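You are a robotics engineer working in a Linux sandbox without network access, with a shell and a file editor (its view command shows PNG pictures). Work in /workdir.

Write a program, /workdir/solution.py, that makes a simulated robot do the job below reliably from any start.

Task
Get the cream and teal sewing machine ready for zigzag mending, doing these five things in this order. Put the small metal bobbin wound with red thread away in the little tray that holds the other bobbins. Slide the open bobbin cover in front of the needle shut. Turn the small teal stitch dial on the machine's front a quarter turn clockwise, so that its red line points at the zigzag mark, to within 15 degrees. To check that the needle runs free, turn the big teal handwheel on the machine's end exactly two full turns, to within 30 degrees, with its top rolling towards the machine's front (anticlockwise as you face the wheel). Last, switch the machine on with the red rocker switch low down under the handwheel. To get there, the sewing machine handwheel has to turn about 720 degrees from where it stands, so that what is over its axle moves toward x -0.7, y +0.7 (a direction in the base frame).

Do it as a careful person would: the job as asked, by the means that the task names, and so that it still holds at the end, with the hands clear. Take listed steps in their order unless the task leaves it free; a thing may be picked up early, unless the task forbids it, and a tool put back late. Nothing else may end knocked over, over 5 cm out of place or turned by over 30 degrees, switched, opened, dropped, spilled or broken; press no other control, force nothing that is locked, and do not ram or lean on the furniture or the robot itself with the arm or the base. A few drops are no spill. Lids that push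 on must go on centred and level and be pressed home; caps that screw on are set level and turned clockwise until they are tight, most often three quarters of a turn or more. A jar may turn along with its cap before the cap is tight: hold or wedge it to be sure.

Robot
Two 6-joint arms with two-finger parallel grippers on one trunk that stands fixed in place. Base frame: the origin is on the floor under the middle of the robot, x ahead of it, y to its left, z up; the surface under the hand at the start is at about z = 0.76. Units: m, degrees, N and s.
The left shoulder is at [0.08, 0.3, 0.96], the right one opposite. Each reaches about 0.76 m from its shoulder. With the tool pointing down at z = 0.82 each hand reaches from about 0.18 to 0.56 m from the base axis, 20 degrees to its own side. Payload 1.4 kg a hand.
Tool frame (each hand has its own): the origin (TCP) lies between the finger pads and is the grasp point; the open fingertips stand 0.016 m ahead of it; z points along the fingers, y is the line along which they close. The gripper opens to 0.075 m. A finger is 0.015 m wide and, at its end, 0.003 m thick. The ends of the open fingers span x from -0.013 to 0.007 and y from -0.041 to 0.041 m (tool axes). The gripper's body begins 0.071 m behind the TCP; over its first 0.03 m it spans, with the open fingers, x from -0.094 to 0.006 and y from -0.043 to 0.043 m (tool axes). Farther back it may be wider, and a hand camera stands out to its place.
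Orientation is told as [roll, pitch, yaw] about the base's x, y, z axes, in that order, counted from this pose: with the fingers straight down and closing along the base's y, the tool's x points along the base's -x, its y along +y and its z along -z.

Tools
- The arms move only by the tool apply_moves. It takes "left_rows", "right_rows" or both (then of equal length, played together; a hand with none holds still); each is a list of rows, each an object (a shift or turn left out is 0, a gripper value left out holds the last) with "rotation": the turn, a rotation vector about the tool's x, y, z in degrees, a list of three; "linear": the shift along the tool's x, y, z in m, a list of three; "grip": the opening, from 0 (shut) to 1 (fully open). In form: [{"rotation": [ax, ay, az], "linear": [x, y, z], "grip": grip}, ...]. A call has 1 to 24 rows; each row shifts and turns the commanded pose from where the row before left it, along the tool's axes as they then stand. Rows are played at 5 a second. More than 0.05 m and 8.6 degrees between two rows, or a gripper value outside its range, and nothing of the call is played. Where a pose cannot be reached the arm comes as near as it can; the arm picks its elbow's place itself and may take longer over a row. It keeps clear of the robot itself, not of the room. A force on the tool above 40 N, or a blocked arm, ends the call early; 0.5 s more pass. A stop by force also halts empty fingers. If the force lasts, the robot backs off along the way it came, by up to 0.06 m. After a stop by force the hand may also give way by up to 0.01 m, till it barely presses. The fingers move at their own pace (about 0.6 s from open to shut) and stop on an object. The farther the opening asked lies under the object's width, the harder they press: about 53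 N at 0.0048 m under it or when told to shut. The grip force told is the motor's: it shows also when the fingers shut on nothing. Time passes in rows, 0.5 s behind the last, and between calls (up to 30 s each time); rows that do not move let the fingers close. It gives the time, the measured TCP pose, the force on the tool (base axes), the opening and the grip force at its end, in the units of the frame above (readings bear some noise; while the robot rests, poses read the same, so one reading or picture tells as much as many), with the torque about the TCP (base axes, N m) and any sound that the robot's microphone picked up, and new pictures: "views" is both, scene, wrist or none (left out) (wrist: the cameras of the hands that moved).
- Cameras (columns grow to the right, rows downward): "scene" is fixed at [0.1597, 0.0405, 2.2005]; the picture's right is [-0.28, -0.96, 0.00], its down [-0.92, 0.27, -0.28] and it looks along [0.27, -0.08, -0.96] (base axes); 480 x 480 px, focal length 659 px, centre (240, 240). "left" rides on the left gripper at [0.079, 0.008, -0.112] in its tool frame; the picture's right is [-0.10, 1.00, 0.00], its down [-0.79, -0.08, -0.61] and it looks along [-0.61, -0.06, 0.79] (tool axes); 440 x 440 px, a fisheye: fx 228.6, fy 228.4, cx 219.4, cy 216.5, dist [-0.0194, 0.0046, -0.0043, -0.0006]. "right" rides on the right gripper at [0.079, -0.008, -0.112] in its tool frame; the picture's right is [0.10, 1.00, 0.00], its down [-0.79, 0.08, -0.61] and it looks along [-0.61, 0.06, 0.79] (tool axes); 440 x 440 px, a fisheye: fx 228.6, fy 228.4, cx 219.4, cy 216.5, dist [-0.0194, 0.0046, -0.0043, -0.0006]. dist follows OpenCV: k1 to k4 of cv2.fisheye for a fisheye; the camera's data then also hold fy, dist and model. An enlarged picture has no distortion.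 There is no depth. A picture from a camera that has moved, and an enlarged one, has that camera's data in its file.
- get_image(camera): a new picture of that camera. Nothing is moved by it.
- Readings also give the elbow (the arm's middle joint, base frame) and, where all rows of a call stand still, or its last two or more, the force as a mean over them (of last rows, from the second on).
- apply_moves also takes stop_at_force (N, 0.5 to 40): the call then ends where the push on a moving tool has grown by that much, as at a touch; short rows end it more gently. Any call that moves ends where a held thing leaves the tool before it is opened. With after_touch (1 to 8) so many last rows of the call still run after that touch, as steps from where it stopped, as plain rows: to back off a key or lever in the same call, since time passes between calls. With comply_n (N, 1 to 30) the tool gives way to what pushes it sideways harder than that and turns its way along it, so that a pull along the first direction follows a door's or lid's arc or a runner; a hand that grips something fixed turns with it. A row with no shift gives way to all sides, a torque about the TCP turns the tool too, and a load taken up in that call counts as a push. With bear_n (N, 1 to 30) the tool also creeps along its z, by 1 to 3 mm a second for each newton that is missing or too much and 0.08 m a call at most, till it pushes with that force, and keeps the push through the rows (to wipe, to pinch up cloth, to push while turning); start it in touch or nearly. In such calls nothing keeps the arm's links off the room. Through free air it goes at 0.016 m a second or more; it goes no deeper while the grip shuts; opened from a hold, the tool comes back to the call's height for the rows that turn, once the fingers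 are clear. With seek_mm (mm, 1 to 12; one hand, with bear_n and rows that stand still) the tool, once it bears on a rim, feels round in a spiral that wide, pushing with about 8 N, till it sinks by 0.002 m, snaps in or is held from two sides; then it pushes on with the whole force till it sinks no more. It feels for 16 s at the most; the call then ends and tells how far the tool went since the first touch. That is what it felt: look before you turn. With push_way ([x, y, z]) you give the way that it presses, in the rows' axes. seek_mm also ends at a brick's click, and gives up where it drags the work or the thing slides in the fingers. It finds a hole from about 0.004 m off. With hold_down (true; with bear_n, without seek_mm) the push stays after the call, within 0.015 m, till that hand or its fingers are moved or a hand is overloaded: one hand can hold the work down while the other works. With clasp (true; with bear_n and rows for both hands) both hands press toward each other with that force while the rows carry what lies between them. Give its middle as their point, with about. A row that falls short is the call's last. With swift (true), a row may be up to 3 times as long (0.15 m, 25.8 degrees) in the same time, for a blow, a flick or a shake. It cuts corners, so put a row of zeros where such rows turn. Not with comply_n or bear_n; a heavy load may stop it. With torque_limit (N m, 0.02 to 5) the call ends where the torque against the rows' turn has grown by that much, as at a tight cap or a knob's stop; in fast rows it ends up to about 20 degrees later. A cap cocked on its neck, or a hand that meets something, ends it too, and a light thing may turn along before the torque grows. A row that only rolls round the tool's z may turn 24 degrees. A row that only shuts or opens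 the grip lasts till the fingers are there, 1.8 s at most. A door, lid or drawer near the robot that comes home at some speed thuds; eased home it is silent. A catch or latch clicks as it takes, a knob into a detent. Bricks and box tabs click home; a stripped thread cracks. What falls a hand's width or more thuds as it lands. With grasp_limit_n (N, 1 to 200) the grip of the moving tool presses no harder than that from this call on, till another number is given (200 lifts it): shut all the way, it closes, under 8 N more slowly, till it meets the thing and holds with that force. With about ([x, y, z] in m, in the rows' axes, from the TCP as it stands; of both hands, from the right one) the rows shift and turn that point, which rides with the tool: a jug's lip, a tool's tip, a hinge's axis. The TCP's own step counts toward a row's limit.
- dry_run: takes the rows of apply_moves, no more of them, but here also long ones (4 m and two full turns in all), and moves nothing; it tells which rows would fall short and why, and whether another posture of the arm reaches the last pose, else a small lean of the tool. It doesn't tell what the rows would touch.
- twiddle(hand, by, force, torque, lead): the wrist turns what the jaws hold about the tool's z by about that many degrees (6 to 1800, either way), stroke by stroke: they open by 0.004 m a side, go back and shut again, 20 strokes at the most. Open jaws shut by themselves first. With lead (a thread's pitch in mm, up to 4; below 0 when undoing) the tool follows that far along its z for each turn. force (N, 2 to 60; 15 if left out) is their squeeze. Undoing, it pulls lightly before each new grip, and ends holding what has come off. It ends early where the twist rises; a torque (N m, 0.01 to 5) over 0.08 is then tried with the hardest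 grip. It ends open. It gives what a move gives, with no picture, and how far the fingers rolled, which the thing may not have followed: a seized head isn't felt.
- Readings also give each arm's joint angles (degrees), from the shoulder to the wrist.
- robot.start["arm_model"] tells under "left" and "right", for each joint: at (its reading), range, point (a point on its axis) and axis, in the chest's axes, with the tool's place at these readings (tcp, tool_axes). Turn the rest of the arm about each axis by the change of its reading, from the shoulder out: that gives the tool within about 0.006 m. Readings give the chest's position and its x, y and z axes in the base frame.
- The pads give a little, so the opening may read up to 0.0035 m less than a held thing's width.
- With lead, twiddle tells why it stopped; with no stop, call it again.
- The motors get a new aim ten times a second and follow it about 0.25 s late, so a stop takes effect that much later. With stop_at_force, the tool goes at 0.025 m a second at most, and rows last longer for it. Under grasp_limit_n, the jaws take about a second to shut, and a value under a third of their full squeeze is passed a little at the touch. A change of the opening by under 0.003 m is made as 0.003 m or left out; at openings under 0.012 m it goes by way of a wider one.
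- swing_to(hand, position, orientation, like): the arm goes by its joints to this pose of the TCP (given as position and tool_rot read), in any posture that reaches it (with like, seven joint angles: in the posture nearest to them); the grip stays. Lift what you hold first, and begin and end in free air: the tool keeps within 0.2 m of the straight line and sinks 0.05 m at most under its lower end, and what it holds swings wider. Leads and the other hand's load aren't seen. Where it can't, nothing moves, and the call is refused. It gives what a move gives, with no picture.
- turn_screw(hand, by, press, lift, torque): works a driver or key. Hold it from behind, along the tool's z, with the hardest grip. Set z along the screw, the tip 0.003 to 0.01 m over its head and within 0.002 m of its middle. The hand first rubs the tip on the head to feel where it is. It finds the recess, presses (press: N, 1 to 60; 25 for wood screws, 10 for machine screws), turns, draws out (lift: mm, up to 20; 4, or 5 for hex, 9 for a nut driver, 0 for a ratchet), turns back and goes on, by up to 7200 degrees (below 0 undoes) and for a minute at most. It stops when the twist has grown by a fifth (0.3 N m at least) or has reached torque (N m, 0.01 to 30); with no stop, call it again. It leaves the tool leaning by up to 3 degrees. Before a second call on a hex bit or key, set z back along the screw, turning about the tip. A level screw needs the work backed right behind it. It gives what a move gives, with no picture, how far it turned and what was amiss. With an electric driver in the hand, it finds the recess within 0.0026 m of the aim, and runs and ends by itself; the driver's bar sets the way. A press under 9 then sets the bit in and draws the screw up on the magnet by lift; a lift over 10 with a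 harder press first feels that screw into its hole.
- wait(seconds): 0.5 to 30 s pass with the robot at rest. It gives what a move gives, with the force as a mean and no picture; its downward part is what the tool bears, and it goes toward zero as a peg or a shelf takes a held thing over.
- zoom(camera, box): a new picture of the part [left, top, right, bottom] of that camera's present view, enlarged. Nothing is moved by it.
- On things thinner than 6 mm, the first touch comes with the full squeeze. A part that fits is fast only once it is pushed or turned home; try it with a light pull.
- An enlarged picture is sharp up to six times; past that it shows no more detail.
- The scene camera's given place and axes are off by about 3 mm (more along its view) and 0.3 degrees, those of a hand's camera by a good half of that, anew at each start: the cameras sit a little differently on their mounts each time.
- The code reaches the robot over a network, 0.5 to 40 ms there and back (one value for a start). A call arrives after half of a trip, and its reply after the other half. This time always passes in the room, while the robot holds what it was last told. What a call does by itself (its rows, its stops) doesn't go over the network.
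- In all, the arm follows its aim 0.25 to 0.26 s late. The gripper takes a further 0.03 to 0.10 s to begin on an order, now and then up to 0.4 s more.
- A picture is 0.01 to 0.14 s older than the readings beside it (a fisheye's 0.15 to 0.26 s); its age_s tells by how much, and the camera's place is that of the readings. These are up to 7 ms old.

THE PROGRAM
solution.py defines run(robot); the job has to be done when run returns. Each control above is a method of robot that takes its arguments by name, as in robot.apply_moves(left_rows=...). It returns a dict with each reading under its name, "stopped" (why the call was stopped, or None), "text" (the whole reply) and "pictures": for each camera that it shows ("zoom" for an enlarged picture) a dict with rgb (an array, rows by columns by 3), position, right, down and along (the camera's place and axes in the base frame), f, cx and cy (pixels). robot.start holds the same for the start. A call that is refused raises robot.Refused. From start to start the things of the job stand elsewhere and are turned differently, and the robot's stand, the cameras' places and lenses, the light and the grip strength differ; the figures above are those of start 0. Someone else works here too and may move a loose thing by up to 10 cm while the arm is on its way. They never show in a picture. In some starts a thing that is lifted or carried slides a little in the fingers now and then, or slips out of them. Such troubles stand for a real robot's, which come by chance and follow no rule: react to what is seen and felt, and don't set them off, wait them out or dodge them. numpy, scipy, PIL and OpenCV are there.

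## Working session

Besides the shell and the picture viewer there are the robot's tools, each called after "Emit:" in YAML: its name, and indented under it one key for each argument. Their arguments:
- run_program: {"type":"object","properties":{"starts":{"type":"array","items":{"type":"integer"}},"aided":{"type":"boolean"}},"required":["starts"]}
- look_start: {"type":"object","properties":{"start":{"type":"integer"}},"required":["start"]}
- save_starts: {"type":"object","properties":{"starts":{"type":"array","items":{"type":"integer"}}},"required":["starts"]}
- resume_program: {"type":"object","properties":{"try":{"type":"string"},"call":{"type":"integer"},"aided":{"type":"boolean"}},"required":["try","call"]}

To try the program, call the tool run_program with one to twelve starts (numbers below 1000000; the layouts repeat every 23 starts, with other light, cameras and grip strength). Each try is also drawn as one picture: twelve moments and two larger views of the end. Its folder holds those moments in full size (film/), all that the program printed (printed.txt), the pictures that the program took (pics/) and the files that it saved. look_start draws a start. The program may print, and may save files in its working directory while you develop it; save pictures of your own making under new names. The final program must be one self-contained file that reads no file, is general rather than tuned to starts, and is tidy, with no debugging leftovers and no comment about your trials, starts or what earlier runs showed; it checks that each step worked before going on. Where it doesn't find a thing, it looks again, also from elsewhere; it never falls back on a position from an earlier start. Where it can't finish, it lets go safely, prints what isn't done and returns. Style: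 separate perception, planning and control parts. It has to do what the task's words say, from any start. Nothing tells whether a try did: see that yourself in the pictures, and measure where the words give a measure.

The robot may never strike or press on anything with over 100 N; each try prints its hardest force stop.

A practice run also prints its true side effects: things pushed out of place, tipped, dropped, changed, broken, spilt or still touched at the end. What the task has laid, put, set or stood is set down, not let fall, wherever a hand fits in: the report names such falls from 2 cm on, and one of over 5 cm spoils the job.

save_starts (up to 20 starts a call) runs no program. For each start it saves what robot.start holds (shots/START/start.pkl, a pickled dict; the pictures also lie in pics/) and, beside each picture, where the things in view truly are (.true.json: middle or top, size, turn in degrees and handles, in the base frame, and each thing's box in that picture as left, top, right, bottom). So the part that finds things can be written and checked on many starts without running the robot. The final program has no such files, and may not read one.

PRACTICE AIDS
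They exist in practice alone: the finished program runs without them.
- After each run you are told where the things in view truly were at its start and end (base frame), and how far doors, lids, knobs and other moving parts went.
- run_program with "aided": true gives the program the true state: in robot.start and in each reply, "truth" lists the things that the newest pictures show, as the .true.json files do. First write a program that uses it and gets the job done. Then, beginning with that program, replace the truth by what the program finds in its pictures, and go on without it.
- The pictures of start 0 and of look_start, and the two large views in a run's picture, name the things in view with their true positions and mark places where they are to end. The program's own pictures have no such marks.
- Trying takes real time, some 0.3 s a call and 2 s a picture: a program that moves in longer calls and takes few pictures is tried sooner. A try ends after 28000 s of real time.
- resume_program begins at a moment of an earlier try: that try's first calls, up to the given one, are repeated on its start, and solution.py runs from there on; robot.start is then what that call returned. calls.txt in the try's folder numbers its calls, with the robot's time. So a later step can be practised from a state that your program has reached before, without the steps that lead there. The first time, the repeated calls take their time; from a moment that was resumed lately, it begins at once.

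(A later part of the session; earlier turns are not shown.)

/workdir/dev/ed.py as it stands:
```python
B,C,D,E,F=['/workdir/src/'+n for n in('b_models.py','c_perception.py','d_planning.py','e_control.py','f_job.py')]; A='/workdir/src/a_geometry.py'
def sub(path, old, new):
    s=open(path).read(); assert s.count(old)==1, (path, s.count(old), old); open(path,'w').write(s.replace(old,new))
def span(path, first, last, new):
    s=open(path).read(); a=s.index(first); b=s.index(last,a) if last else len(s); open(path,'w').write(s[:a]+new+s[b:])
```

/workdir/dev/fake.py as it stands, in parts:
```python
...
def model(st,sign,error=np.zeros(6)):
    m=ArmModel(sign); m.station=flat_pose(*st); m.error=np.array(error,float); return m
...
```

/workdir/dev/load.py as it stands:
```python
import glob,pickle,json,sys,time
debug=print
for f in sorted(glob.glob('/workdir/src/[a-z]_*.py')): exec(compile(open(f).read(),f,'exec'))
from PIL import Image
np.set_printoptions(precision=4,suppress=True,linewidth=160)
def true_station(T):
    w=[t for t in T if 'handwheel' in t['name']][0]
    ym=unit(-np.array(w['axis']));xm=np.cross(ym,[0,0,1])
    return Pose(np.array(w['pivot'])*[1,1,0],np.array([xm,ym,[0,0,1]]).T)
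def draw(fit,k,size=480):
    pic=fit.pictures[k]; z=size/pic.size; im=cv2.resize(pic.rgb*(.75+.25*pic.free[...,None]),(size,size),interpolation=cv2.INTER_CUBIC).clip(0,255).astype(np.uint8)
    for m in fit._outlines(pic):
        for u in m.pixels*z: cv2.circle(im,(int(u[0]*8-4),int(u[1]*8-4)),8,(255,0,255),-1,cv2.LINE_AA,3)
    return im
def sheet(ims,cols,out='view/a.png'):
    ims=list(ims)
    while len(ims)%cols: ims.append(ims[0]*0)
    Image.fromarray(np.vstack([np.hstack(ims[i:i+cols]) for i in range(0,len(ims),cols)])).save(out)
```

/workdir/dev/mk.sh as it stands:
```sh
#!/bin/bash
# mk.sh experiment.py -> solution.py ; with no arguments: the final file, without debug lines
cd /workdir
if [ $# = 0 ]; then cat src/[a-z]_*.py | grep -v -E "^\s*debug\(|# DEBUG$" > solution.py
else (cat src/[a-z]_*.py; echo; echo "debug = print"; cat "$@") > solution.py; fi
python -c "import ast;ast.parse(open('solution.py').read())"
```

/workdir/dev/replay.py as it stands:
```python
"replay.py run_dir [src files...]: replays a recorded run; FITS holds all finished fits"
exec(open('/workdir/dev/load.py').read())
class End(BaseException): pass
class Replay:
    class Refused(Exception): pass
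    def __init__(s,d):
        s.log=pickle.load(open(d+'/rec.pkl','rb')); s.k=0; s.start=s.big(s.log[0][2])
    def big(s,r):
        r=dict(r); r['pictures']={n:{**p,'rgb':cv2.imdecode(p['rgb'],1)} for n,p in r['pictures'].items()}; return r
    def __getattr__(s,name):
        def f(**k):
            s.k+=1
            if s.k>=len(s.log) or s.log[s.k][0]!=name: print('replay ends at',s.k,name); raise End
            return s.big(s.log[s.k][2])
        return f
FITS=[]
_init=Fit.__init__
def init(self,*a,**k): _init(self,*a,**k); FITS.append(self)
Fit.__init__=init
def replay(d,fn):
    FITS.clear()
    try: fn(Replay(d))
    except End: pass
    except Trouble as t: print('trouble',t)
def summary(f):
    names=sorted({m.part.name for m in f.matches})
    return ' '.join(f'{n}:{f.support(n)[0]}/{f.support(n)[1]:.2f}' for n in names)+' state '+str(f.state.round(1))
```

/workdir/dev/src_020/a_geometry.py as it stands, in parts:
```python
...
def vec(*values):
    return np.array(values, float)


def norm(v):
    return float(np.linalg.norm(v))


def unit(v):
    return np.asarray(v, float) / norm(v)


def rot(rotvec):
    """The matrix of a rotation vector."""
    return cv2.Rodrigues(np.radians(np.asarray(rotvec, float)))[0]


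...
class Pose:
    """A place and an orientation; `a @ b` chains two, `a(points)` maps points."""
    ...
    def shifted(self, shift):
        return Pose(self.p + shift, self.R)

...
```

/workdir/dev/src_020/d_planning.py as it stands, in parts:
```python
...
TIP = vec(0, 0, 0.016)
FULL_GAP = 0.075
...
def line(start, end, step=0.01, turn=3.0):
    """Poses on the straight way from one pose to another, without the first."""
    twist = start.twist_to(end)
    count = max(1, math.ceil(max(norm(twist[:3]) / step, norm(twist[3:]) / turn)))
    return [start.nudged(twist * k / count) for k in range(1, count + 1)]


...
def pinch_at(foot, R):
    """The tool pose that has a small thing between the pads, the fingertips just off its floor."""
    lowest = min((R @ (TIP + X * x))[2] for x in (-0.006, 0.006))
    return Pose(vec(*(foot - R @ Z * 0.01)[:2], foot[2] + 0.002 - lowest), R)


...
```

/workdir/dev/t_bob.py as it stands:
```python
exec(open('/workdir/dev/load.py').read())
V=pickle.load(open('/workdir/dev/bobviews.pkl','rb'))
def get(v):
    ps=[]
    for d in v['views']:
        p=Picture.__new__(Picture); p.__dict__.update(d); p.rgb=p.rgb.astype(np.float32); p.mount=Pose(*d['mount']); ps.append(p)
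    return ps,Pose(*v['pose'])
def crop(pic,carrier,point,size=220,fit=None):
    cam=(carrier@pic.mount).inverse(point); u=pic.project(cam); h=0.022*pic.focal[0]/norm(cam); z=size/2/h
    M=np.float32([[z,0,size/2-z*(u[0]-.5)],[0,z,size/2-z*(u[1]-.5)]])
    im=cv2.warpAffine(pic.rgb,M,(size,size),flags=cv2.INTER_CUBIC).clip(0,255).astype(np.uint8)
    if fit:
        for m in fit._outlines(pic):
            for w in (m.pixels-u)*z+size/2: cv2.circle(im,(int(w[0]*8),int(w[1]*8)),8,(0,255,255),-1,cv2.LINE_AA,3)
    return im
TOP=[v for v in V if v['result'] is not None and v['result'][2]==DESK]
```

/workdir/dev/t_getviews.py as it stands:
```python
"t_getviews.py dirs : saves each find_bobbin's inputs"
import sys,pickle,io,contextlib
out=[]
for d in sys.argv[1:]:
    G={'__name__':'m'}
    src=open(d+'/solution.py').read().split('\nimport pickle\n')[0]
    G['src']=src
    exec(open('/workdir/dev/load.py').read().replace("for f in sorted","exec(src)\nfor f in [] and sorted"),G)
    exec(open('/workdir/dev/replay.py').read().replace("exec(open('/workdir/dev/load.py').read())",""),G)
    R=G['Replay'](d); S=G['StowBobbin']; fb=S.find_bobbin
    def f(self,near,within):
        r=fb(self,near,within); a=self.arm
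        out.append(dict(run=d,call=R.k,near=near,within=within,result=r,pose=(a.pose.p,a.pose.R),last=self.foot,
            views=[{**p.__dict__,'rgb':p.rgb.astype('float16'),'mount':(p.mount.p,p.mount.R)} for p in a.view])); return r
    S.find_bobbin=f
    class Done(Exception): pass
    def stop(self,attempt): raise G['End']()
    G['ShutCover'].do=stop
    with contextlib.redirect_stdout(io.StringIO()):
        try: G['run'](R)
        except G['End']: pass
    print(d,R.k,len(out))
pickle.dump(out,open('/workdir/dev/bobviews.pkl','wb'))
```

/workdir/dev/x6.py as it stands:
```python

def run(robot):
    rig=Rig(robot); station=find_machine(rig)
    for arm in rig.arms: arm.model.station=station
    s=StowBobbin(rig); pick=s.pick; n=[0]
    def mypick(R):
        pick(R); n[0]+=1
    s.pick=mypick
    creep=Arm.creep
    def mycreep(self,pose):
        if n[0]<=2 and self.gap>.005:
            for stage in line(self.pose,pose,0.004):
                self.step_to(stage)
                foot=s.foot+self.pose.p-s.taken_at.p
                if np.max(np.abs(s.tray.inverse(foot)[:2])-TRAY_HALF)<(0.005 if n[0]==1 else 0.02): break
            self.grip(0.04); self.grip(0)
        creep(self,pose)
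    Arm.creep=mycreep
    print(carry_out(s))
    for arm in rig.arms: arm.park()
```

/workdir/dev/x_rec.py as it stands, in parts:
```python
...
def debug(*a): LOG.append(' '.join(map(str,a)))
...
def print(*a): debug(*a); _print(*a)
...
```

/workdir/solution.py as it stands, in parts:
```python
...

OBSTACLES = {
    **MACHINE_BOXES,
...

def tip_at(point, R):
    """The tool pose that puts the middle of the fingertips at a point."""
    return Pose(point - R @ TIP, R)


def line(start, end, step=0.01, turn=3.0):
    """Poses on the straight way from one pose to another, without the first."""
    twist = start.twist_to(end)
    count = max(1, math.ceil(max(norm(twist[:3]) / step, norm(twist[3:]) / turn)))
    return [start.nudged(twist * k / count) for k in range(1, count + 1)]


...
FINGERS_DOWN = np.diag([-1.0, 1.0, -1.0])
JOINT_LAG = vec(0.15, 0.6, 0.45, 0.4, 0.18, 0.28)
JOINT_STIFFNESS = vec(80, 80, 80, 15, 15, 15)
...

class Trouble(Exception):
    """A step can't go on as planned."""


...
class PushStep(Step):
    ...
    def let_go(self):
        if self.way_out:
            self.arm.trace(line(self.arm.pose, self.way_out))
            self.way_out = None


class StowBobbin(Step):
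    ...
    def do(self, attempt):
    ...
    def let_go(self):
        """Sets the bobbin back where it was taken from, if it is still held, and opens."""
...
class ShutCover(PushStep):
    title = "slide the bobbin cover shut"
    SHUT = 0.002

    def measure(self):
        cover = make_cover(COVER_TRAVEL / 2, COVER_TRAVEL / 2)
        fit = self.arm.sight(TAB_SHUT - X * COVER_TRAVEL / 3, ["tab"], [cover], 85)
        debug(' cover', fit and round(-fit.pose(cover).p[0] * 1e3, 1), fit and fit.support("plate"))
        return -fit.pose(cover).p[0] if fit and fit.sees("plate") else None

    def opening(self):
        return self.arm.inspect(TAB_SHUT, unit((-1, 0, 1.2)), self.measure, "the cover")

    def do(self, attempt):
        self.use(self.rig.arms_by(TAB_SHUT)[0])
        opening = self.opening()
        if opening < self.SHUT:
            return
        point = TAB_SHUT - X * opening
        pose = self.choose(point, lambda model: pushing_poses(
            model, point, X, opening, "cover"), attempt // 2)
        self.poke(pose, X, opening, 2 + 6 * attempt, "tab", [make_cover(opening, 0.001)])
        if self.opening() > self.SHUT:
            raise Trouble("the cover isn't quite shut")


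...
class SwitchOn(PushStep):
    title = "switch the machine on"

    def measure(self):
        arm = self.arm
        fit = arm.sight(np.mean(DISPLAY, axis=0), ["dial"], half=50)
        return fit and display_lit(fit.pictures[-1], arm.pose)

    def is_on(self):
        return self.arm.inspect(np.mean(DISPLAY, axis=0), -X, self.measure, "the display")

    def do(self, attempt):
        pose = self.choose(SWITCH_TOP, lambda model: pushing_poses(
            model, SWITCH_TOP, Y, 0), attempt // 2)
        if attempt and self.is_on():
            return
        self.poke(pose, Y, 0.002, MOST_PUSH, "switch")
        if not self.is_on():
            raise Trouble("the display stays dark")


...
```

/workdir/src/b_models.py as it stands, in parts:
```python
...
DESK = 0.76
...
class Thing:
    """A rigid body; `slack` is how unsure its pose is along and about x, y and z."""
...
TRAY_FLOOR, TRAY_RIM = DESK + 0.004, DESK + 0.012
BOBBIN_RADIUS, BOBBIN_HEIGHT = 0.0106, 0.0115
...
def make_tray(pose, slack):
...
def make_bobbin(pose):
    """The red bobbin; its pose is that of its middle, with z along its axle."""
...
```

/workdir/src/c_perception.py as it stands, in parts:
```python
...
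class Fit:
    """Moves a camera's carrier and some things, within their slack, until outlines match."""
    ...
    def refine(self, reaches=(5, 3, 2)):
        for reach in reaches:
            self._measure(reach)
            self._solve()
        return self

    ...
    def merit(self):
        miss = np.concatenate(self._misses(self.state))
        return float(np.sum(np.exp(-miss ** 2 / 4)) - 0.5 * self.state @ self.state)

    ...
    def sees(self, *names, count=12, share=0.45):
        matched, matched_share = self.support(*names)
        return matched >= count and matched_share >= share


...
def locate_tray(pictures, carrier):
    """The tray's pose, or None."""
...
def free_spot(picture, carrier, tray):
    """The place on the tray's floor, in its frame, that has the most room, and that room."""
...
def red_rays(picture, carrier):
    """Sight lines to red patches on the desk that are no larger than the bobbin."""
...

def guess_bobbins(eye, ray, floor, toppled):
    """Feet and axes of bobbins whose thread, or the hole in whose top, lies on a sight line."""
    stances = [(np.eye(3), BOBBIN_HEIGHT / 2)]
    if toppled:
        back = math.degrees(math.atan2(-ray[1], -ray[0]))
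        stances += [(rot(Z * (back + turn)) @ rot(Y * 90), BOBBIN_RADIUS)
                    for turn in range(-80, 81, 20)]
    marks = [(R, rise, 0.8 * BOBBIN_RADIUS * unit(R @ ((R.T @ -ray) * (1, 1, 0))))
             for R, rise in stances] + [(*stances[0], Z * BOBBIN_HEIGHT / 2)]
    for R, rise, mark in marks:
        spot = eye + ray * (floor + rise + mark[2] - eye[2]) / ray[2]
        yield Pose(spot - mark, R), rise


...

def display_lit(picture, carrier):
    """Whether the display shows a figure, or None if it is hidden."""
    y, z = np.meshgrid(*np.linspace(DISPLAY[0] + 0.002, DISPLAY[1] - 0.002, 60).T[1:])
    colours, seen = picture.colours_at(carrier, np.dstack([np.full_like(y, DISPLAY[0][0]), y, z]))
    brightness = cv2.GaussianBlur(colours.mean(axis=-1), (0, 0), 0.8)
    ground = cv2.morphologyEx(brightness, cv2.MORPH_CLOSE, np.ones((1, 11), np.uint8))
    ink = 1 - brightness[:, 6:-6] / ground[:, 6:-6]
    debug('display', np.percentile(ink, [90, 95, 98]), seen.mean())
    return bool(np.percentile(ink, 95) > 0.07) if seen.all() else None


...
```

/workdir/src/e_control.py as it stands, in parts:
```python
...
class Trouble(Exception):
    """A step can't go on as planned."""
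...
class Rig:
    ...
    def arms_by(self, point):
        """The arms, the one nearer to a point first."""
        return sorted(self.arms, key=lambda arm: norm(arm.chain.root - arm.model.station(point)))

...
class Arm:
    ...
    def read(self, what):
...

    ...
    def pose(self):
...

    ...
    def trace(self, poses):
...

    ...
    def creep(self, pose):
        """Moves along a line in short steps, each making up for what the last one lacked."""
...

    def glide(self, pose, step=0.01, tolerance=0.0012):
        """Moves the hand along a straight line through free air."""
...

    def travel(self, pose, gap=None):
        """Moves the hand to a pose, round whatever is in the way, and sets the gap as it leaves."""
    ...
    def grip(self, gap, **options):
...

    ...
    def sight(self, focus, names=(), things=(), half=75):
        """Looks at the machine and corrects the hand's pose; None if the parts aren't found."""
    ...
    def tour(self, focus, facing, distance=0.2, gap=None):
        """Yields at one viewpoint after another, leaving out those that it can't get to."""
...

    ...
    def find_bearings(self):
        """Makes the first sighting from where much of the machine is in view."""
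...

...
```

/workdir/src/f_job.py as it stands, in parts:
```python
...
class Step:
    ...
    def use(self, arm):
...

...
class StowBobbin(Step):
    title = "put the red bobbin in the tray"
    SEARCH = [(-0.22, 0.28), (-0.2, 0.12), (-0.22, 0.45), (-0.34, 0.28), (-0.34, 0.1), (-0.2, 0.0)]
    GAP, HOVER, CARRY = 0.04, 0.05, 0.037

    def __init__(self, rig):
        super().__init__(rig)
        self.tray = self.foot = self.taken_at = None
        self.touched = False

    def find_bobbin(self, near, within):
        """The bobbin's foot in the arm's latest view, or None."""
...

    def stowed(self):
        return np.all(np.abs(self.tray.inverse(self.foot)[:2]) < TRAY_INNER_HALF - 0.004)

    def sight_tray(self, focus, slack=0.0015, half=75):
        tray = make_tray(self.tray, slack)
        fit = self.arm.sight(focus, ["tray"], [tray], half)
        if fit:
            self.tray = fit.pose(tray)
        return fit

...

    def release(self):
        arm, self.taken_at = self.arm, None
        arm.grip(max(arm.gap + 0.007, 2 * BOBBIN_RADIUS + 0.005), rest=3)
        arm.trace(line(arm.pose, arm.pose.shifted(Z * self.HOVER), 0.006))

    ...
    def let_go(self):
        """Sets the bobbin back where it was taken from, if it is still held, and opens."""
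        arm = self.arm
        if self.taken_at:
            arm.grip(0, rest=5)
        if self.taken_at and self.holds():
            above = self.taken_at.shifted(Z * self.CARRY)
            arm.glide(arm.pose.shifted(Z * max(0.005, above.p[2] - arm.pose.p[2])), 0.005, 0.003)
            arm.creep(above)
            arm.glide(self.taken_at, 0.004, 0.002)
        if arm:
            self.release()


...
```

```bash
cd /workdir && python - <<'E'
exec(open('dev/ed.py').read())
span(C,"def guess_bobbins(","def display_lit(",'''def guess_bobbins(eye, ray, disturbed):
    """Poses and half heights of bobbins whose thread, or the hole in whose top, is on a ray."""
    rise = BOBBIN_HEIGHT / 2
    stances = [(np.eye(3), floor, rise) for floor in ((DESK, TRAY_RIM) if disturbed else (DESK,))]
    marks = [(*stance, Z * rise) for stance in stances]
    if disturbed:
        back = math.degrees(math.atan2(-ray[1], -ray[0]))
        stances += [(rot(Z * (back + turn)) @ rot(Y * 90), DESK, BOBBIN_RADIUS)
                    for turn in range(-80, 81, 20)]
    for R, floor, rise in stances:
        marks.append((R, floor, rise, 0.8 * BOBBIN_RADIUS * unit(R @ (-ray @ R * (1, 1, 0)))))
    for R, floor, rise, mark in marks:
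        spot = eye + ray * (floor + rise + mark[2] - eye[2]) / ray[2]
        yield Pose(spot - mark, R), rise


def locate_bobbin(pictures, carrier, near, within, disturbed):
    """The red bobbin's foot near a place, or None. Disturbed, it may lie or stand on the rim."""
    eye, best = (carrier @ pictures[0].mount).p, (0.0, None)
    for ray in itertools.chain(*(red_rays(picture, carrier) for picture in pictures)):
        for guess, rise in guess_bobbins(eye, ray, disturbed):
            if norm(guess.p - near) > within:
                continue
            bobbin = make_bobbin(guess)
            fit = Fit(pictures, Thing([], carrier), [bobbin], spacing=2.0).refine((4, 3, 2))
            if fit.sees(count=20, share=0.22) and fit.merit() > best[0]:
                best = (fit.merit(), fit.pose(bobbin).p - Z * rise)
    return best[1]


''')
span(F,"    GAP, HOVER, CARRY","    def stowed(",'''    GAP, HOVER, CARRY = 0.035, 0.05, DESK + 0.037

    def __init__(self, rig):
        super().__init__(rig)
        self.tray = self.foot = self.taken_at = None
        self.disturbed = False

    def find_bobbin(self, near, within):
        """The bobbin's foot in the arm's latest view, or None."""
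        foot = locate_bobbin(self.arm.view, self.arm.pose, near, within, self.disturbed)  # DEBUG
        debug(' bobbin', foot if foot is None else (foot * 1e3).round(1), (self.arm.model.error[:3] * 1e3).round(1), self.arm.model.error[3:].round(1))
        return foot  # DEBUG
        return locate_bobbin(self.arm.view, self.arm.pose, near, within, self.disturbed)

    def search(self):
        """Looks over the desk, from place to place, until it has seen the tray and the bobbin."""
        tray = foot = None
        places = [vec(x, y, DESK) for x, y in self.SEARCH]
        for focus in places if self.foot is None else [self.foot] + places:
            self.use(self.rig.arms_by(focus)[0])
            arm = self.arm
            arm.find_bearings()
            for _ in itertools.islice(arm.tour(focus, unit((-0.5, 0, 1)), 0.22, FULL_GAP), 2):
                arm.sight(focus, half=100)
                tray = tray or locate_tray(arm.view, arm.pose)
                foot = self.find_bobbin(focus, 0.3) if foot is None else foot
                if tray and foot is not None:
                    self.tray, self.foot = tray, foot
                    return
        raise Trouble("can't find the bobbin" if tray else "can't find the tray")

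''')
span(F,"    def sight_tray(","    def release(",'''    def sight_tray(self, focus, slack, half=75):
        tray = make_tray(self.tray, slack)
        fit = self.arm.sight(focus, ["tray"], [tray], half)
        if fit:
            self.tray = fit.pose(tray)
        return fit

    def measure_spot(self):
        if not self.sight_tray(self.tray(Z * TRAY_FLOOR), 0.004, 100):
            return None
        spot, room = free_spot(self.arm.view[-1], self.arm.pose, self.tray)
        debug(' spot', (spot * 1e3).round(1), round(room * 1e3, 1), (self.tray.p * 1e3).round(1))
        return spot if room > BOBBIN_RADIUS + 0.003 else None

    def close_in(self, R, offset, tolerance):
        """Brings the fingers by sight to some offset from the bobbin."""
        arm = self.arm
        arm.glide(pinch_at(self.foot + offset, R))
        for _ in range(4):
            arm.sight(self.foot, things=[make_tray(self.tray, 0.0015)], half=60)
            foot = self.find_bobbin(self.foot, 0.035)
            if foot is None:
                raise Trouble("the bobbin is no longer where it was")
            self.foot, pose = foot, pinch_at(foot + offset, R)
            miss = norm(arm.tip - pose(TIP))
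            arm.glide(pose)
            if miss < tolerance:
                return
        raise Trouble("can't line up with the bobbin")

    def pick(self, R):
        """Comes down by sight, the last bit along the fingers so as not to land on the rim."""
        arm = self.arm
        arm.travel(pinch_at(self.foot + Z * self.HOVER, R), self.GAP)
        self.close_in(R, Z * self.HOVER, 0.015)
        self.close_in(R, R @ Z / R[2, 2] * 0.012, 0.005)
        self.disturbed = True
        arm.glide(pinch_at(self.foot, R), 0.005)
        arm.grip(0, grasp_limit_n=25)
        debug(' gap', arm.gap, ((arm.tip - pinch_at(self.foot, R)(TIP)) * 1e3).round(1))
        self.check_hold()
        self.taken_at = arm.pose

    def holds(self):
        return 0.007 < self.arm.gap < 2 * BOBBIN_RADIUS + 0.004

    def check_hold(self):
        if not self.holds():
            raise Trouble("the bobbin isn't between the fingers")

    def holding_at(self, foot):
        return self.taken_at.shifted(foot - self.foot)

    def carry_over(self, place):
        """Lifts the bobbin just clear of the tray and what is in it, and takes it over a place."""
        arm, above = self.arm, self.holding_at(vec(*place[:2], self.CARRY))
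        lack = above.p[2] - arm.pose.p[2]
        if lack > 0.006:
            arm.glide(arm.pose.shifted(Z * lack), 0.005, 0.003)
        arm.creep(above)
        self.check_hold()

    def place(self, spot):
        arm = self.arm
        for _ in range(3):
            self.carry_over(self.tray(spot))
            if not any(self.sight_tray(self.tray(spot), slack) for slack in (0.0015, 0.008)):
                raise Trouble("the tray is no longer where it was")
            down = self.holding_at(self.tray(spot))
            debug(' over', ((arm.tip - down(TIP)) * 1e3).round(1), arm.gap)
            if norm((arm.tip - down(TIP))[:2]) < 0.004:
                break
        arm.glide(down.shifted(Z * 0.012), 0.005)
        arm.glide(down.shifted(Z * 0.002), 0.003)
        arm.trace(line(arm.pose, down.shifted(Z * -0.001), 0.002))
        debug(' down', ((arm.tip - down(TIP)) * 1e3).round(1), arm.gap)
        if arm.pose.p[2] > down.p[2] + 0.007:
            raise Trouble("the bobbin doesn't get down to the tray's floor")
        self.foot = self.tray(spot)
        self.release()

''')
span(F,"            above = self.taken_at.shifted(Z * self.CARRY)","            arm.glide(self.taken_at, 0.004, 0.002)",'''            self.carry_over(self.foot)
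''')
E
cat > /tmp/a.py <<'E'
exec(open('/workdir/dev/t_bob.py').read())
for v in V:
    ps,c=get(v)
    r=locate_bobbin(ps,c,v['near'],max(.035,v['within']),True); old=v['result']
    if r is None or old is None or r[2]>.766 or norm((r-old)[:2])>.005: print(v['run'][5:],v['call'],None if old is None else (old*1e3).round(),None if r is None else (r*1e3).round(1))
E
python dev/t_getviews.py runs/021_* runs/019_* runs/018_start5* >/dev/null; python /tmp/a.py
```

```text
021_start46 174 [-272.  358.  764.] [-277.   359.1  772.2]
021_start72 69 [-240.  329.  763.] [-248.1  325.6  772.2]
021_start72 83 [-248.  337.  760.] [-248.7  322.4  773.2]
021_start72 91 [-240.  332.  761.] [-247.5  324.2  772.9]
021_start72 104 [-236.  342.  761.] [-249.6  321.2  773.2]
021_start72 112 [-236.  361.  760.] [-255.3  321.1  773.1]
021_start72 118 [-248.  320.  763.] [-252.7  322.7  771.4]
021_start72 130 [-245.  327.  761.] [-252.8  320.   772.5]
021_start72 140 [-236.  339.  761.] [-255.2  317.4  773.2]
021_start72 148 [-247.  325.  760.] [-254.4  319.5  772.5]
021_start72 156 [-236.  339.  761.] [-256.   316.8  772.6]
021_start72 165 [-250.  320.  764.] [-254.4  321.1  771.7]
021_start72 178 [-246.  326.  761.] [-254.7  319.2  772.5]
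021_start72 191 [-240.  336.  761.] [-256.7  317.4  772.9]
021_start72 196 [-248.  324.  761.] [-256.3  317.9  772.6]
021_start72 202 [-240.  336.  761.] [-258.7  315.8  773.2]
021_start72 214 [-252.  319.  764.] [-256.3  320.2  771.7]
021_start72 227 [-252.  328.  761.] [-256.9  319.1  772.7]
021_start72 235 [-251.  329.  761.] [-257.4  319.8  772.6]
021_start72 247 [-235.  330.  761.] [-259.   319.6  772.9]
021_start72 254 [-244.  339.  761.] [-258.   320.2  772.7]
021_start72 259 [-241.  327.  760.] [-258.8  320.1  772.8]
021_start72 271 [-250.  319.  763.] [-255.9  320.   771.9]
021_start72 282 [-251.  330.  760.] [-256.5  319.6  773. ]
021_start72 290 [-251.  329.  761.] [-256.8  320.3  772.9]
021_start72 303 [-240.  340.  762.] [-260.1  319.9  772.7]
021_start72 311 [-243.  331.  762.] [-259.6  319.3  773.5]
021_start72 319 [-245.  338.  761.] [-259.7  319.5  773.5]
021_start72 329 [-251.  318.  764.] [-255.5  319.8  771.7]
021_start72 342 [-246.  324.  759.] [-257.   320.2  773.5]
021_start72 350 [-248.  320.  760.] [-260.9  320.5  772.5]
021_start72 358 [-241.  323.  763.] [-260.9  321.7  772.4]
021_start72 366 [-242.  323.  762.] [-262.1  321.1  772.5]
019_start53 82 [-262.  360.  766.] [-263.7  360.5  771.8]
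019_start58 73 [-266.  358.  765.] [-268.6  358.3  771.7]
019_start69 80 [-271.  363.  766.] [-274.3  362.8  771.9]
019_start72 91 [-277.  357.  765.] [-281.2  357.3  771.6]
019_start84 69 [-269.  359.  765.] [-273.   359.6  771.5]
018_start50 72 [-265.  358.  765.] [-267.1  359.6  771.7]
018_start51 79 [-272.  360.  765.] [-275.6  359.8  771.6]
018_start55 53 [-270.  359.  766.] [-272.   358.9  771.6]
018_start57 57 [-270.  361.  766.] [-273.   361.1  771.8]
```

```bash
cd /workdir && dev/mk.sh dev/x6.py dev/x_rec.py && cat > dev/t_log.sh <<'E'
#!/bin/bash
for d in "$@"; do echo == $d; grep -E "Trying|gap|down|STOP|done" $d/log.txt | sed 's/Trying to put the red bobbin in the tray/TROUBLE/' | tr -s ' ' | cut -c1-90; done
E
chmod +x dev/t_log.sh
```

```text
(no output)
```

Emit:
run_program:
  starts: [72,84,51]

```text
start 72: the program ran to its end; ended at 270 s after 186 calls; force stops 0; side effects: none; picture: runs/022_start72/film.png
truly, at the start (base frame, m): bobbin middle [0.694, 0.218, 0.766], turned -83.0 degrees; bobbin tray top [0.735, 0.283, 0.763], turned 135.0 degrees; sewing machine bobbin cover middle [0.801, 0.175, 0.837], slid to 0.042 (shut 0.0, open 0.042); sewing machine stitch dial middle [0.634, -0.059, 0.96], turned to 0.0 degrees (shut 0.0, open 180.0); sewing machine handwheel middle [0.642, -0.164, 1.0], turned to -0.0 degrees (shut 0.0, open 360.0); sewing machine power switch middle [0.633, -0.145, 0.805], turned to -7.0 degrees (shut -7.0, open 7.0); pin cushion middle [0.42, -0.219, 0.78]; folded top middle [0.578, -0.34, 0.836], turned -129.0 degrees; folded shirt middle [0.573, -0.343, 0.813], turned -128.0 degrees; folded jeans middle [0.573, -0.338, 0.78], turned -130.0 degrees; thread spool middle [0.348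, -0.093, 0.786], turned 135.0 degrees; thread spool middle [0.397, -0.072, 0.786], turned 135.0 degrees; thread spool middle [0.419, -0.023, 0.786], turned 135.0 degrees; bobbin middle [0.685, 0.305, 0.77], turned 45.0 degrees; bobbin middle [0.713, 0.333, 0.77], turned 45.0 degrees; sewing desk right top drawer middle [0.484, -0.102, 0.623], slid to 0.0 (shut 0.0, open 0.343)
truly, at the end (base frame, m): bobbin middle [0.725, 0.289, 0.774], turned -49.0 degrees; bobbin tray top [0.736, 0.284, 0.763], turned 135.0 degrees; sewing machine bobbin cover middle [0.801, 0.175, 0.837], slid to 0.042 (shut 0.0, open 0.042); sewing machine stitch dial middle [0.634, -0.059, 0.96], turned to 0.0 degrees (shut 0.0, open 180.0); sewing machine handwheel middle [0.642, -0.164, 1.0], turned to -0.0 degrees (shut 0.0, open 360.0); sewing machine power switch middle [0.633, -0.145, 0.805], turned to -7.0 degrees (shut -7.0, open 7.0); pin cushion middle [0.42, -0.219, 0.78]; folded top middle [0.578, -0.34, 0.836], turned -129.0 degrees; folded shirt middle [0.573, -0.343, 0.813], turned -128.0 degrees; folded jeans middle [0.573, -0.338, 0.78], turned -130.0 degrees; thread spool middle [0.348, -0.093, 0.786], turned 135.0 degrees; thread spool middle [0.397, -0.072, 0.786], turned 135.0 degrees
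truly, parts that move: sewing machine bobbin cover slides from 0 (shut) to 42 (open) mm: 42 at the start, 42 to 42 on the way, 42 at the end; sewing machine stitch dial turns from 0 (shut) to 180 (open) degrees: 0 at the start, 0 to 0 on the way, 0 at the end; sewing machine handwheel turns from 0 (shut) to 360 (open) degrees: -0 at the start, -0 to -0 on the way, -0 at the end; sewing machine power switch turns from -7 (shut) to 7 (open) degrees: -7 at the start, -7 to -7 on the way, -7 at the end; sewing desk right top drawer slides from 0 (shut) to 343 (open) mm: 0 at the start, 0 to 0 on the way, 0 at the end; sewing machine speed slider slides from 0 (shut) to 50 (open) mm: 0 at the start, 0 to 0 on the way, 0 at the end; sewing machine start button slides from 0 (shut) to 2 (open) mm: -0 at the start, -0 to -0 on the way, -0 at the end; sewing machine needle bar slides from 0 (shut) to 11 (open) mm: 0 at the start, 0 to 0 on the way, 0 at the end
Trying to put the red bobbin in the tray: the bobbin isn't between the fingers.
Trying to put the red bobbin in the tray: the bobbin isn't between the fingers.
None

start 84: the program ran to its end; ended at 287 s after 196 calls; force stops 0; side effects: none; picture: runs/022_start84/film.png
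truly, at the start (base frame, m): bobbin middle [0.676, 0.192, 0.766], turned 83.0 degrees; bobbin tray top [0.735, 0.283, 0.763], turned 135.0 degrees; sewing machine bobbin cover middle [0.801, 0.175, 0.837], slid to 0.042 (shut 0.0, open 0.042); sewing machine stitch dial middle [0.634, -0.059, 0.96], turned to 0.0 degrees (shut 0.0, open 180.0); sewing machine handwheel middle [0.642, -0.164, 1.0], turned to -0.0 degrees (shut 0.0, open 360.0); sewing machine power switch middle [0.633, -0.145, 0.805], turned to -7.0 degrees (shut -7.0, open 7.0); pin cushion middle [0.42, -0.219, 0.78]; folded top middle [0.578, -0.34, 0.836], turned -129.0 degrees; folded shirt middle [0.573, -0.343, 0.813], turned -128.0 degrees; folded jeans middle [0.573, -0.338, 0.78], turned -130.0 degrees; thread spool middle [0.348, -0.093, 0.786], turned 135.0 degrees; thread spool middle [0.397, -0.072, 0.786], turned 135.0 degrees; thread spool middle [0.419, -0.023, 0.786], turned 135.0 degrees; bobbin middle [0.685, 0.305, 0.77], turned 45.0 degrees; bobbin middle [0.713, 0.333, 0.77], turned 45.0 degrees; sewing desk right top drawer middle [0.484, -0.102, 0.623], slid to 0.0 (shut 0.0, open 0.343)
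truly, at the end (base frame, m): bobbin middle [0.726, 0.29, 0.774], turned -43.0 degrees; bobbin tray top [0.742, 0.286, 0.763], turned 136.0 degrees; sewing machine bobbin cover middle [0.801, 0.175, 0.837], slid to 0.042 (shut 0.0, open 0.042); sewing machine stitch dial middle [0.634, -0.059, 0.96], turned to 0.0 degrees (shut 0.0, open 180.0); sewing machine handwheel middle [0.642, -0.164, 1.0], turned to -0.0 degrees (shut 0.0, open 360.0); sewing machine power switch middle [0.633, -0.145, 0.805], turned to -7.0 degrees (shut -7.0, open 7.0); pin cushion middle [0.42, -0.219, 0.78]; folded top middle [0.578, -0.34, 0.836], turned -129.0 degrees; folded shirt middle [0.573, -0.343, 0.813], turned -128.0 degrees; folded jeans middle [0.573, -0.338, 0.78], turned -130.0 degrees; thread spool middle [0.348, -0.093, 0.786], turned 135.0 degrees; thread spool middle [0.397, -0.072, 0.786], turned 135.0 degrees
truly, parts that move: sewing machine bobbin cover slides from 0 (shut) to 42 (open) mm: 42 at the start, 42 to 42 on the way, 42 at the end; sewing machine stitch dial turns from 0 (shut) to 180 (open) degrees: 0 at the start, 0 to 0 on the way, 0 at the end; sewing machine handwheel turns from 0 (shut) to 360 (open) degrees: -0 at the start, -0 to -0 on the way, -0 at the end; sewing machine power switch turns from -7 (shut) to 7 (open) degrees: -7 at the start, -7 to -7 on the way, -7 at the end; sewing desk right top drawer slides from 0 (shut) to 343 (open) mm: 0 at the start, 0 to 0 on the way, 0 at the end; sewing machine speed slider slides from 0 (shut) to 50 (open) mm: 0 at the start, 0 to 0 on the way, 0 at the end; sewing machine start button slides from 0 (shut) to 2 (open) mm: -0 at the start, -0 to -0 on the way, -0 at the end; sewing machine needle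 bar slides from 0 (shut) to 11 (open) mm: 0 at the start, 0 to 0 on the way, 0 at the end
Trying to put the red bobbin in the tray: the bobbin isn't between the fingers.
Trying to put the red bobbin in the tray: the bobbin isn't between the fingers.
None

start 51: the program ran to its end; ended at 267 s after 186 calls; force stops 0; side effects: none; picture: runs/022_start51/film.png
truly, at the start (base frame, m): bobbin middle [0.69, 0.219, 0.766], turned -10.0 degrees; bobbin tray top [0.735, 0.283, 0.763], turned 135.0 degrees; sewing machine bobbin cover middle [0.801, 0.175, 0.837], slid to 0.042 (shut 0.0, open 0.042); sewing machine stitch dial middle [0.634, -0.059, 0.96], turned to 0.0 degrees (shut 0.0, open 180.0); sewing machine handwheel middle [0.642, -0.164, 1.0], turned to -0.0 degrees (shut 0.0, open 360.0); sewing machine power switch middle [0.633, -0.145, 0.805], turned to -7.0 degrees (shut -7.0, open 7.0); pin cushion middle [0.42, -0.219, 0.78]; folded top middle [0.578, -0.34, 0.836], turned -129.0 degrees; folded shirt middle [0.573, -0.343, 0.813], turned -128.0 degrees; folded jeans middle [0.573, -0.338, 0.78], turned -130.0 degrees; thread spool middle [0.348, -0.093, 0.786], turned 135.0 degrees; thread spool middle [0.397, -0.072, 0.786], turned 135.0 degrees; thread spool middle [0.419, -0.023, 0.786], turned 135.0 degrees; bobbin middle [0.685, 0.305, 0.77], turned 45.0 degrees; bobbin middle [0.713, 0.333, 0.77], turned 45.0 degrees; sewing desk right top drawer middle [0.484, -0.102, 0.623], slid to 0.0 (shut 0.0, open 0.343)
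truly, at the end (base frame, m): bobbin middle [0.726, 0.289, 0.774], turned 127.0 degrees; bobbin tray top [0.741, 0.286, 0.763], turned 137.0 degrees; sewing machine bobbin cover middle [0.801, 0.175, 0.837], slid to 0.042 (shut 0.0, open 0.042); sewing machine stitch dial middle [0.634, -0.059, 0.96], turned to 0.0 degrees (shut 0.0, open 180.0); sewing machine handwheel middle [0.642, -0.164, 1.0], turned to -0.0 degrees (shut 0.0, open 360.0); sewing machine power switch middle [0.633, -0.145, 0.805], turned to -7.0 degrees (shut -7.0, open 7.0); pin cushion middle [0.42, -0.219, 0.78]; folded top middle [0.578, -0.34, 0.836], turned -129.0 degrees; folded shirt middle [0.573, -0.343, 0.813], turned -128.0 degrees; folded jeans middle [0.573, -0.338, 0.78], turned -130.0 degrees; thread spool middle [0.348, -0.093, 0.786], turned 135.0 degrees; thread spool middle [0.397, -0.072, 0.786], turned 135.0 degrees
truly, parts that move: sewing machine bobbin cover slides from 0 (shut) to 42 (open) mm: 42 at the start, 42 to 42 on the way, 42 at the end; sewing machine stitch dial turns from 0 (shut) to 180 (open) degrees: 0 at the start, 0 to 0 on the way, 0 at the end; sewing machine handwheel turns from 0 (shut) to 360 (open) degrees: -0 at the start, -0 to -0 on the way, -0 at the end; sewing machine power switch turns from -7 (shut) to 7 (open) degrees: -7 at the start, -7 to -7 on the way, -7 at the end; sewing desk right top drawer slides from 0 (shut) to 343 (open) mm: 0 at the start, 0 to 0 on the way, 0 at the end; sewing machine speed slider slides from 0 (shut) to 50 (open) mm: 0 at the start, 0 to 0 on the way, 0 at the end; sewing machine start button slides from 0 (shut) to 2 (open) mm: -0 at the start, -0 to -0 on the way, -0 at the end; sewing machine needle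 bar slides from 0 (shut) to 11 (open) mm: 0 at the start, 0 to 0 on the way, 0 at the end
Trying to put the red bobbin in the tray: the bobbin isn't between the fingers.
Trying to put the red bobbin in the tray: the bobbin isn't between the fingers.
None
```

```bash
cd /workdir && cp -r src dev/src_022 && dev/mk.sh && wc solution.py && awk 'length>100{print FILENAME": "FNR": "length}' solution.py; grep -n -i -E "debug|start [0-9]|trial|run [0-9]|TODO|open\(" solution.py; python -m pyflakes solution.py 2>&1 | head; python - <<'E'
import ast,re,collections
s=open('/workdir/solution.py').read(); t=ast.parse(s)
words=collections.Counter(re.findall(r'[A-Za-z_][A-Za-z_0-9]*',s))
names=set()
for n in ast.walk(t):
    if isinstance(n,(ast.FunctionDef,ast.ClassDef)): names.add(n.name)
    if isinstance(n,ast.Name) and isinstance(n.ctx,ast.Store): names.add(n.id)
    if isinstance(n,ast.Attribute) and isinstance(n.ctx,ast.Store): names.add(n.attr)
    if isinstance(n,ast.alias): names.add(n.asname or n.name)
print('once:',[n for n in names if words[n]<2])
for f in ast.walk(t):
    if isinstance(f,ast.FunctionDef):
        used={n.id for n in ast.walk(f) if isinstance(n,ast.Name) and isinstance(n.ctx,ast.Load)}
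        un=[a.arg for a in f.args.args if a.arg not in used and a.arg!='self']+[n.id for n in ast.walk(f) if isinstance(n,ast.Name) and isinstance(n.ctx,ast.Store) and n.id not in used and n.id!='_']
        if un: print(f.name,un)
E
sed -n '/^class StowBobbin/,/^class ShutCover/p' solution.py | sed -n '1,20p;112,160p'
```

```text
 1684  8587 73210 solution.py
python3.13: No module named pyflakes
once: ['__call__', '__matmul__', 'tip_at']
class StowBobbin(Step):
    title = "put the red bobbin in the tray"
    SEARCH = [(-0.22, 0.28), (-0.2, 0.12), (-0.22, 0.45), (-0.34, 0.28), (-0.34, 0.1), (-0.2, 0.0)]
    GAP, HOVER, CARRY = 0.035, 0.05, DESK + 0.037

    def __init__(self, rig):
        super().__init__(rig)
        self.tray = self.foot = self.taken_at = None
        self.disturbed = False

    def find_bobbin(self, near, within):
        """The bobbin's foot in the arm's latest view, or None."""
        return locate_bobbin(self.arm.view, self.arm.pose, near, within, self.disturbed)

    def search(self):
        """Looks over the desk, from place to place, until it has seen the tray and the bobbin."""
        tray = foot = None
        places = [vec(x, y, DESK) for x, y in self.SEARCH]
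        for focus in places if self.foot is None else [self.foot] + places:
            self.use(self.rig.arms_by(focus)[0])
    def release(self):
        arm, self.taken_at = self.arm, None
        arm.grip(max(arm.gap + 0.007, 2 * BOBBIN_RADIUS + 0.005), rest=3)
        arm.trace(line(arm.pose, arm.pose.shifted(Z * self.HOVER), 0.006))

    def do(self, attempt):
        self.search()
        if self.stowed():
            return
        spot = self.arm.inspect(self.tray(Z * TRAY_FLOOR), Z, self.measure_spot,
                                "a free place in the tray")
        R = self.choose(self.foot, lambda model: pinching_axes(
            model, self.foot, self.tray(spot), self.tray, self.GAP), attempt // 2)
        self.arm.find_bearings()
        self.pick(R)
        self.place(spot)
        self.search()
        if not self.stowed():
            raise Trouble("the bobbin isn't in the tray")

    def let_go(self):
        """Sets the bobbin back where it was taken from, if it is still held, and opens."""
        arm = self.arm
        if self.taken_at:
            arm.grip(0, rest=5)
        if self.taken_at and self.holds():
            self.carry_over(self.foot)
            arm.glide(self.taken_at, 0.004, 0.002)
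        if arm:
            self.release()


class ShutCover(PushStep):
```

```bash
cd /workdir && python - <<'E'
exec(open('dev/ed.py').read())
span(D,"def tip_at(","def line(","")
sub(D,"OBSTACLES = {","# Boxes to keep out of, in the machine frame.\nOBSTACLES = {")
span(E,"JOINT_LAG =","\n\nclass Trouble",'''JOINT_LAG = vec(0.15, 0.6, 0.45, 0.4, 0.18, 0.28)  # degrees by which friction holds joints back
JOINT_STIFFNESS = vec(80, 80, 80, 15, 15, 15)  # N m for a radian
LINK_GIVE = 0.0003  # metres for a newton, which the readings don't show
MOST_PUSH = 30.0
LOST = (0.01,) * 3 + (3.5,) * 3  # how far the hand may be from its reading before a sighting
''')
sub(F,'''    def do(self, attempt):
        self.search()
''','''    def do(self, attempt):
        if self.taken_at:
            self.let_go()
        self.search()
''')
sub(F,'''    title = "put the red bobbin in the tray"
''','''    """Finds the bobbin and a free place in the tray, and carries it there low over the desk."""
    title = "put the red bobbin in the tray"
''')
sub(F,'''    title = "slide the bobbin cover shut"
''','''    """Pushes the cover home by its tab, and measures by sight how far it is still open."""
    title = "slide the bobbin cover shut"
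''')
sub(F,'''    title = "switch the machine on"
''','''    """Presses the top of the rocker, and checks that the display lights up."""
    title = "switch the machine on"
''')
E
dev/mk.sh && awk 'length>100{print FILENAME": "FNR": "length}' solution.py; python -c "
exec(open('/workdir/solution.py').read()); print('ok')"; cp solution.py dev/final_023.py
```

```text
ok
```

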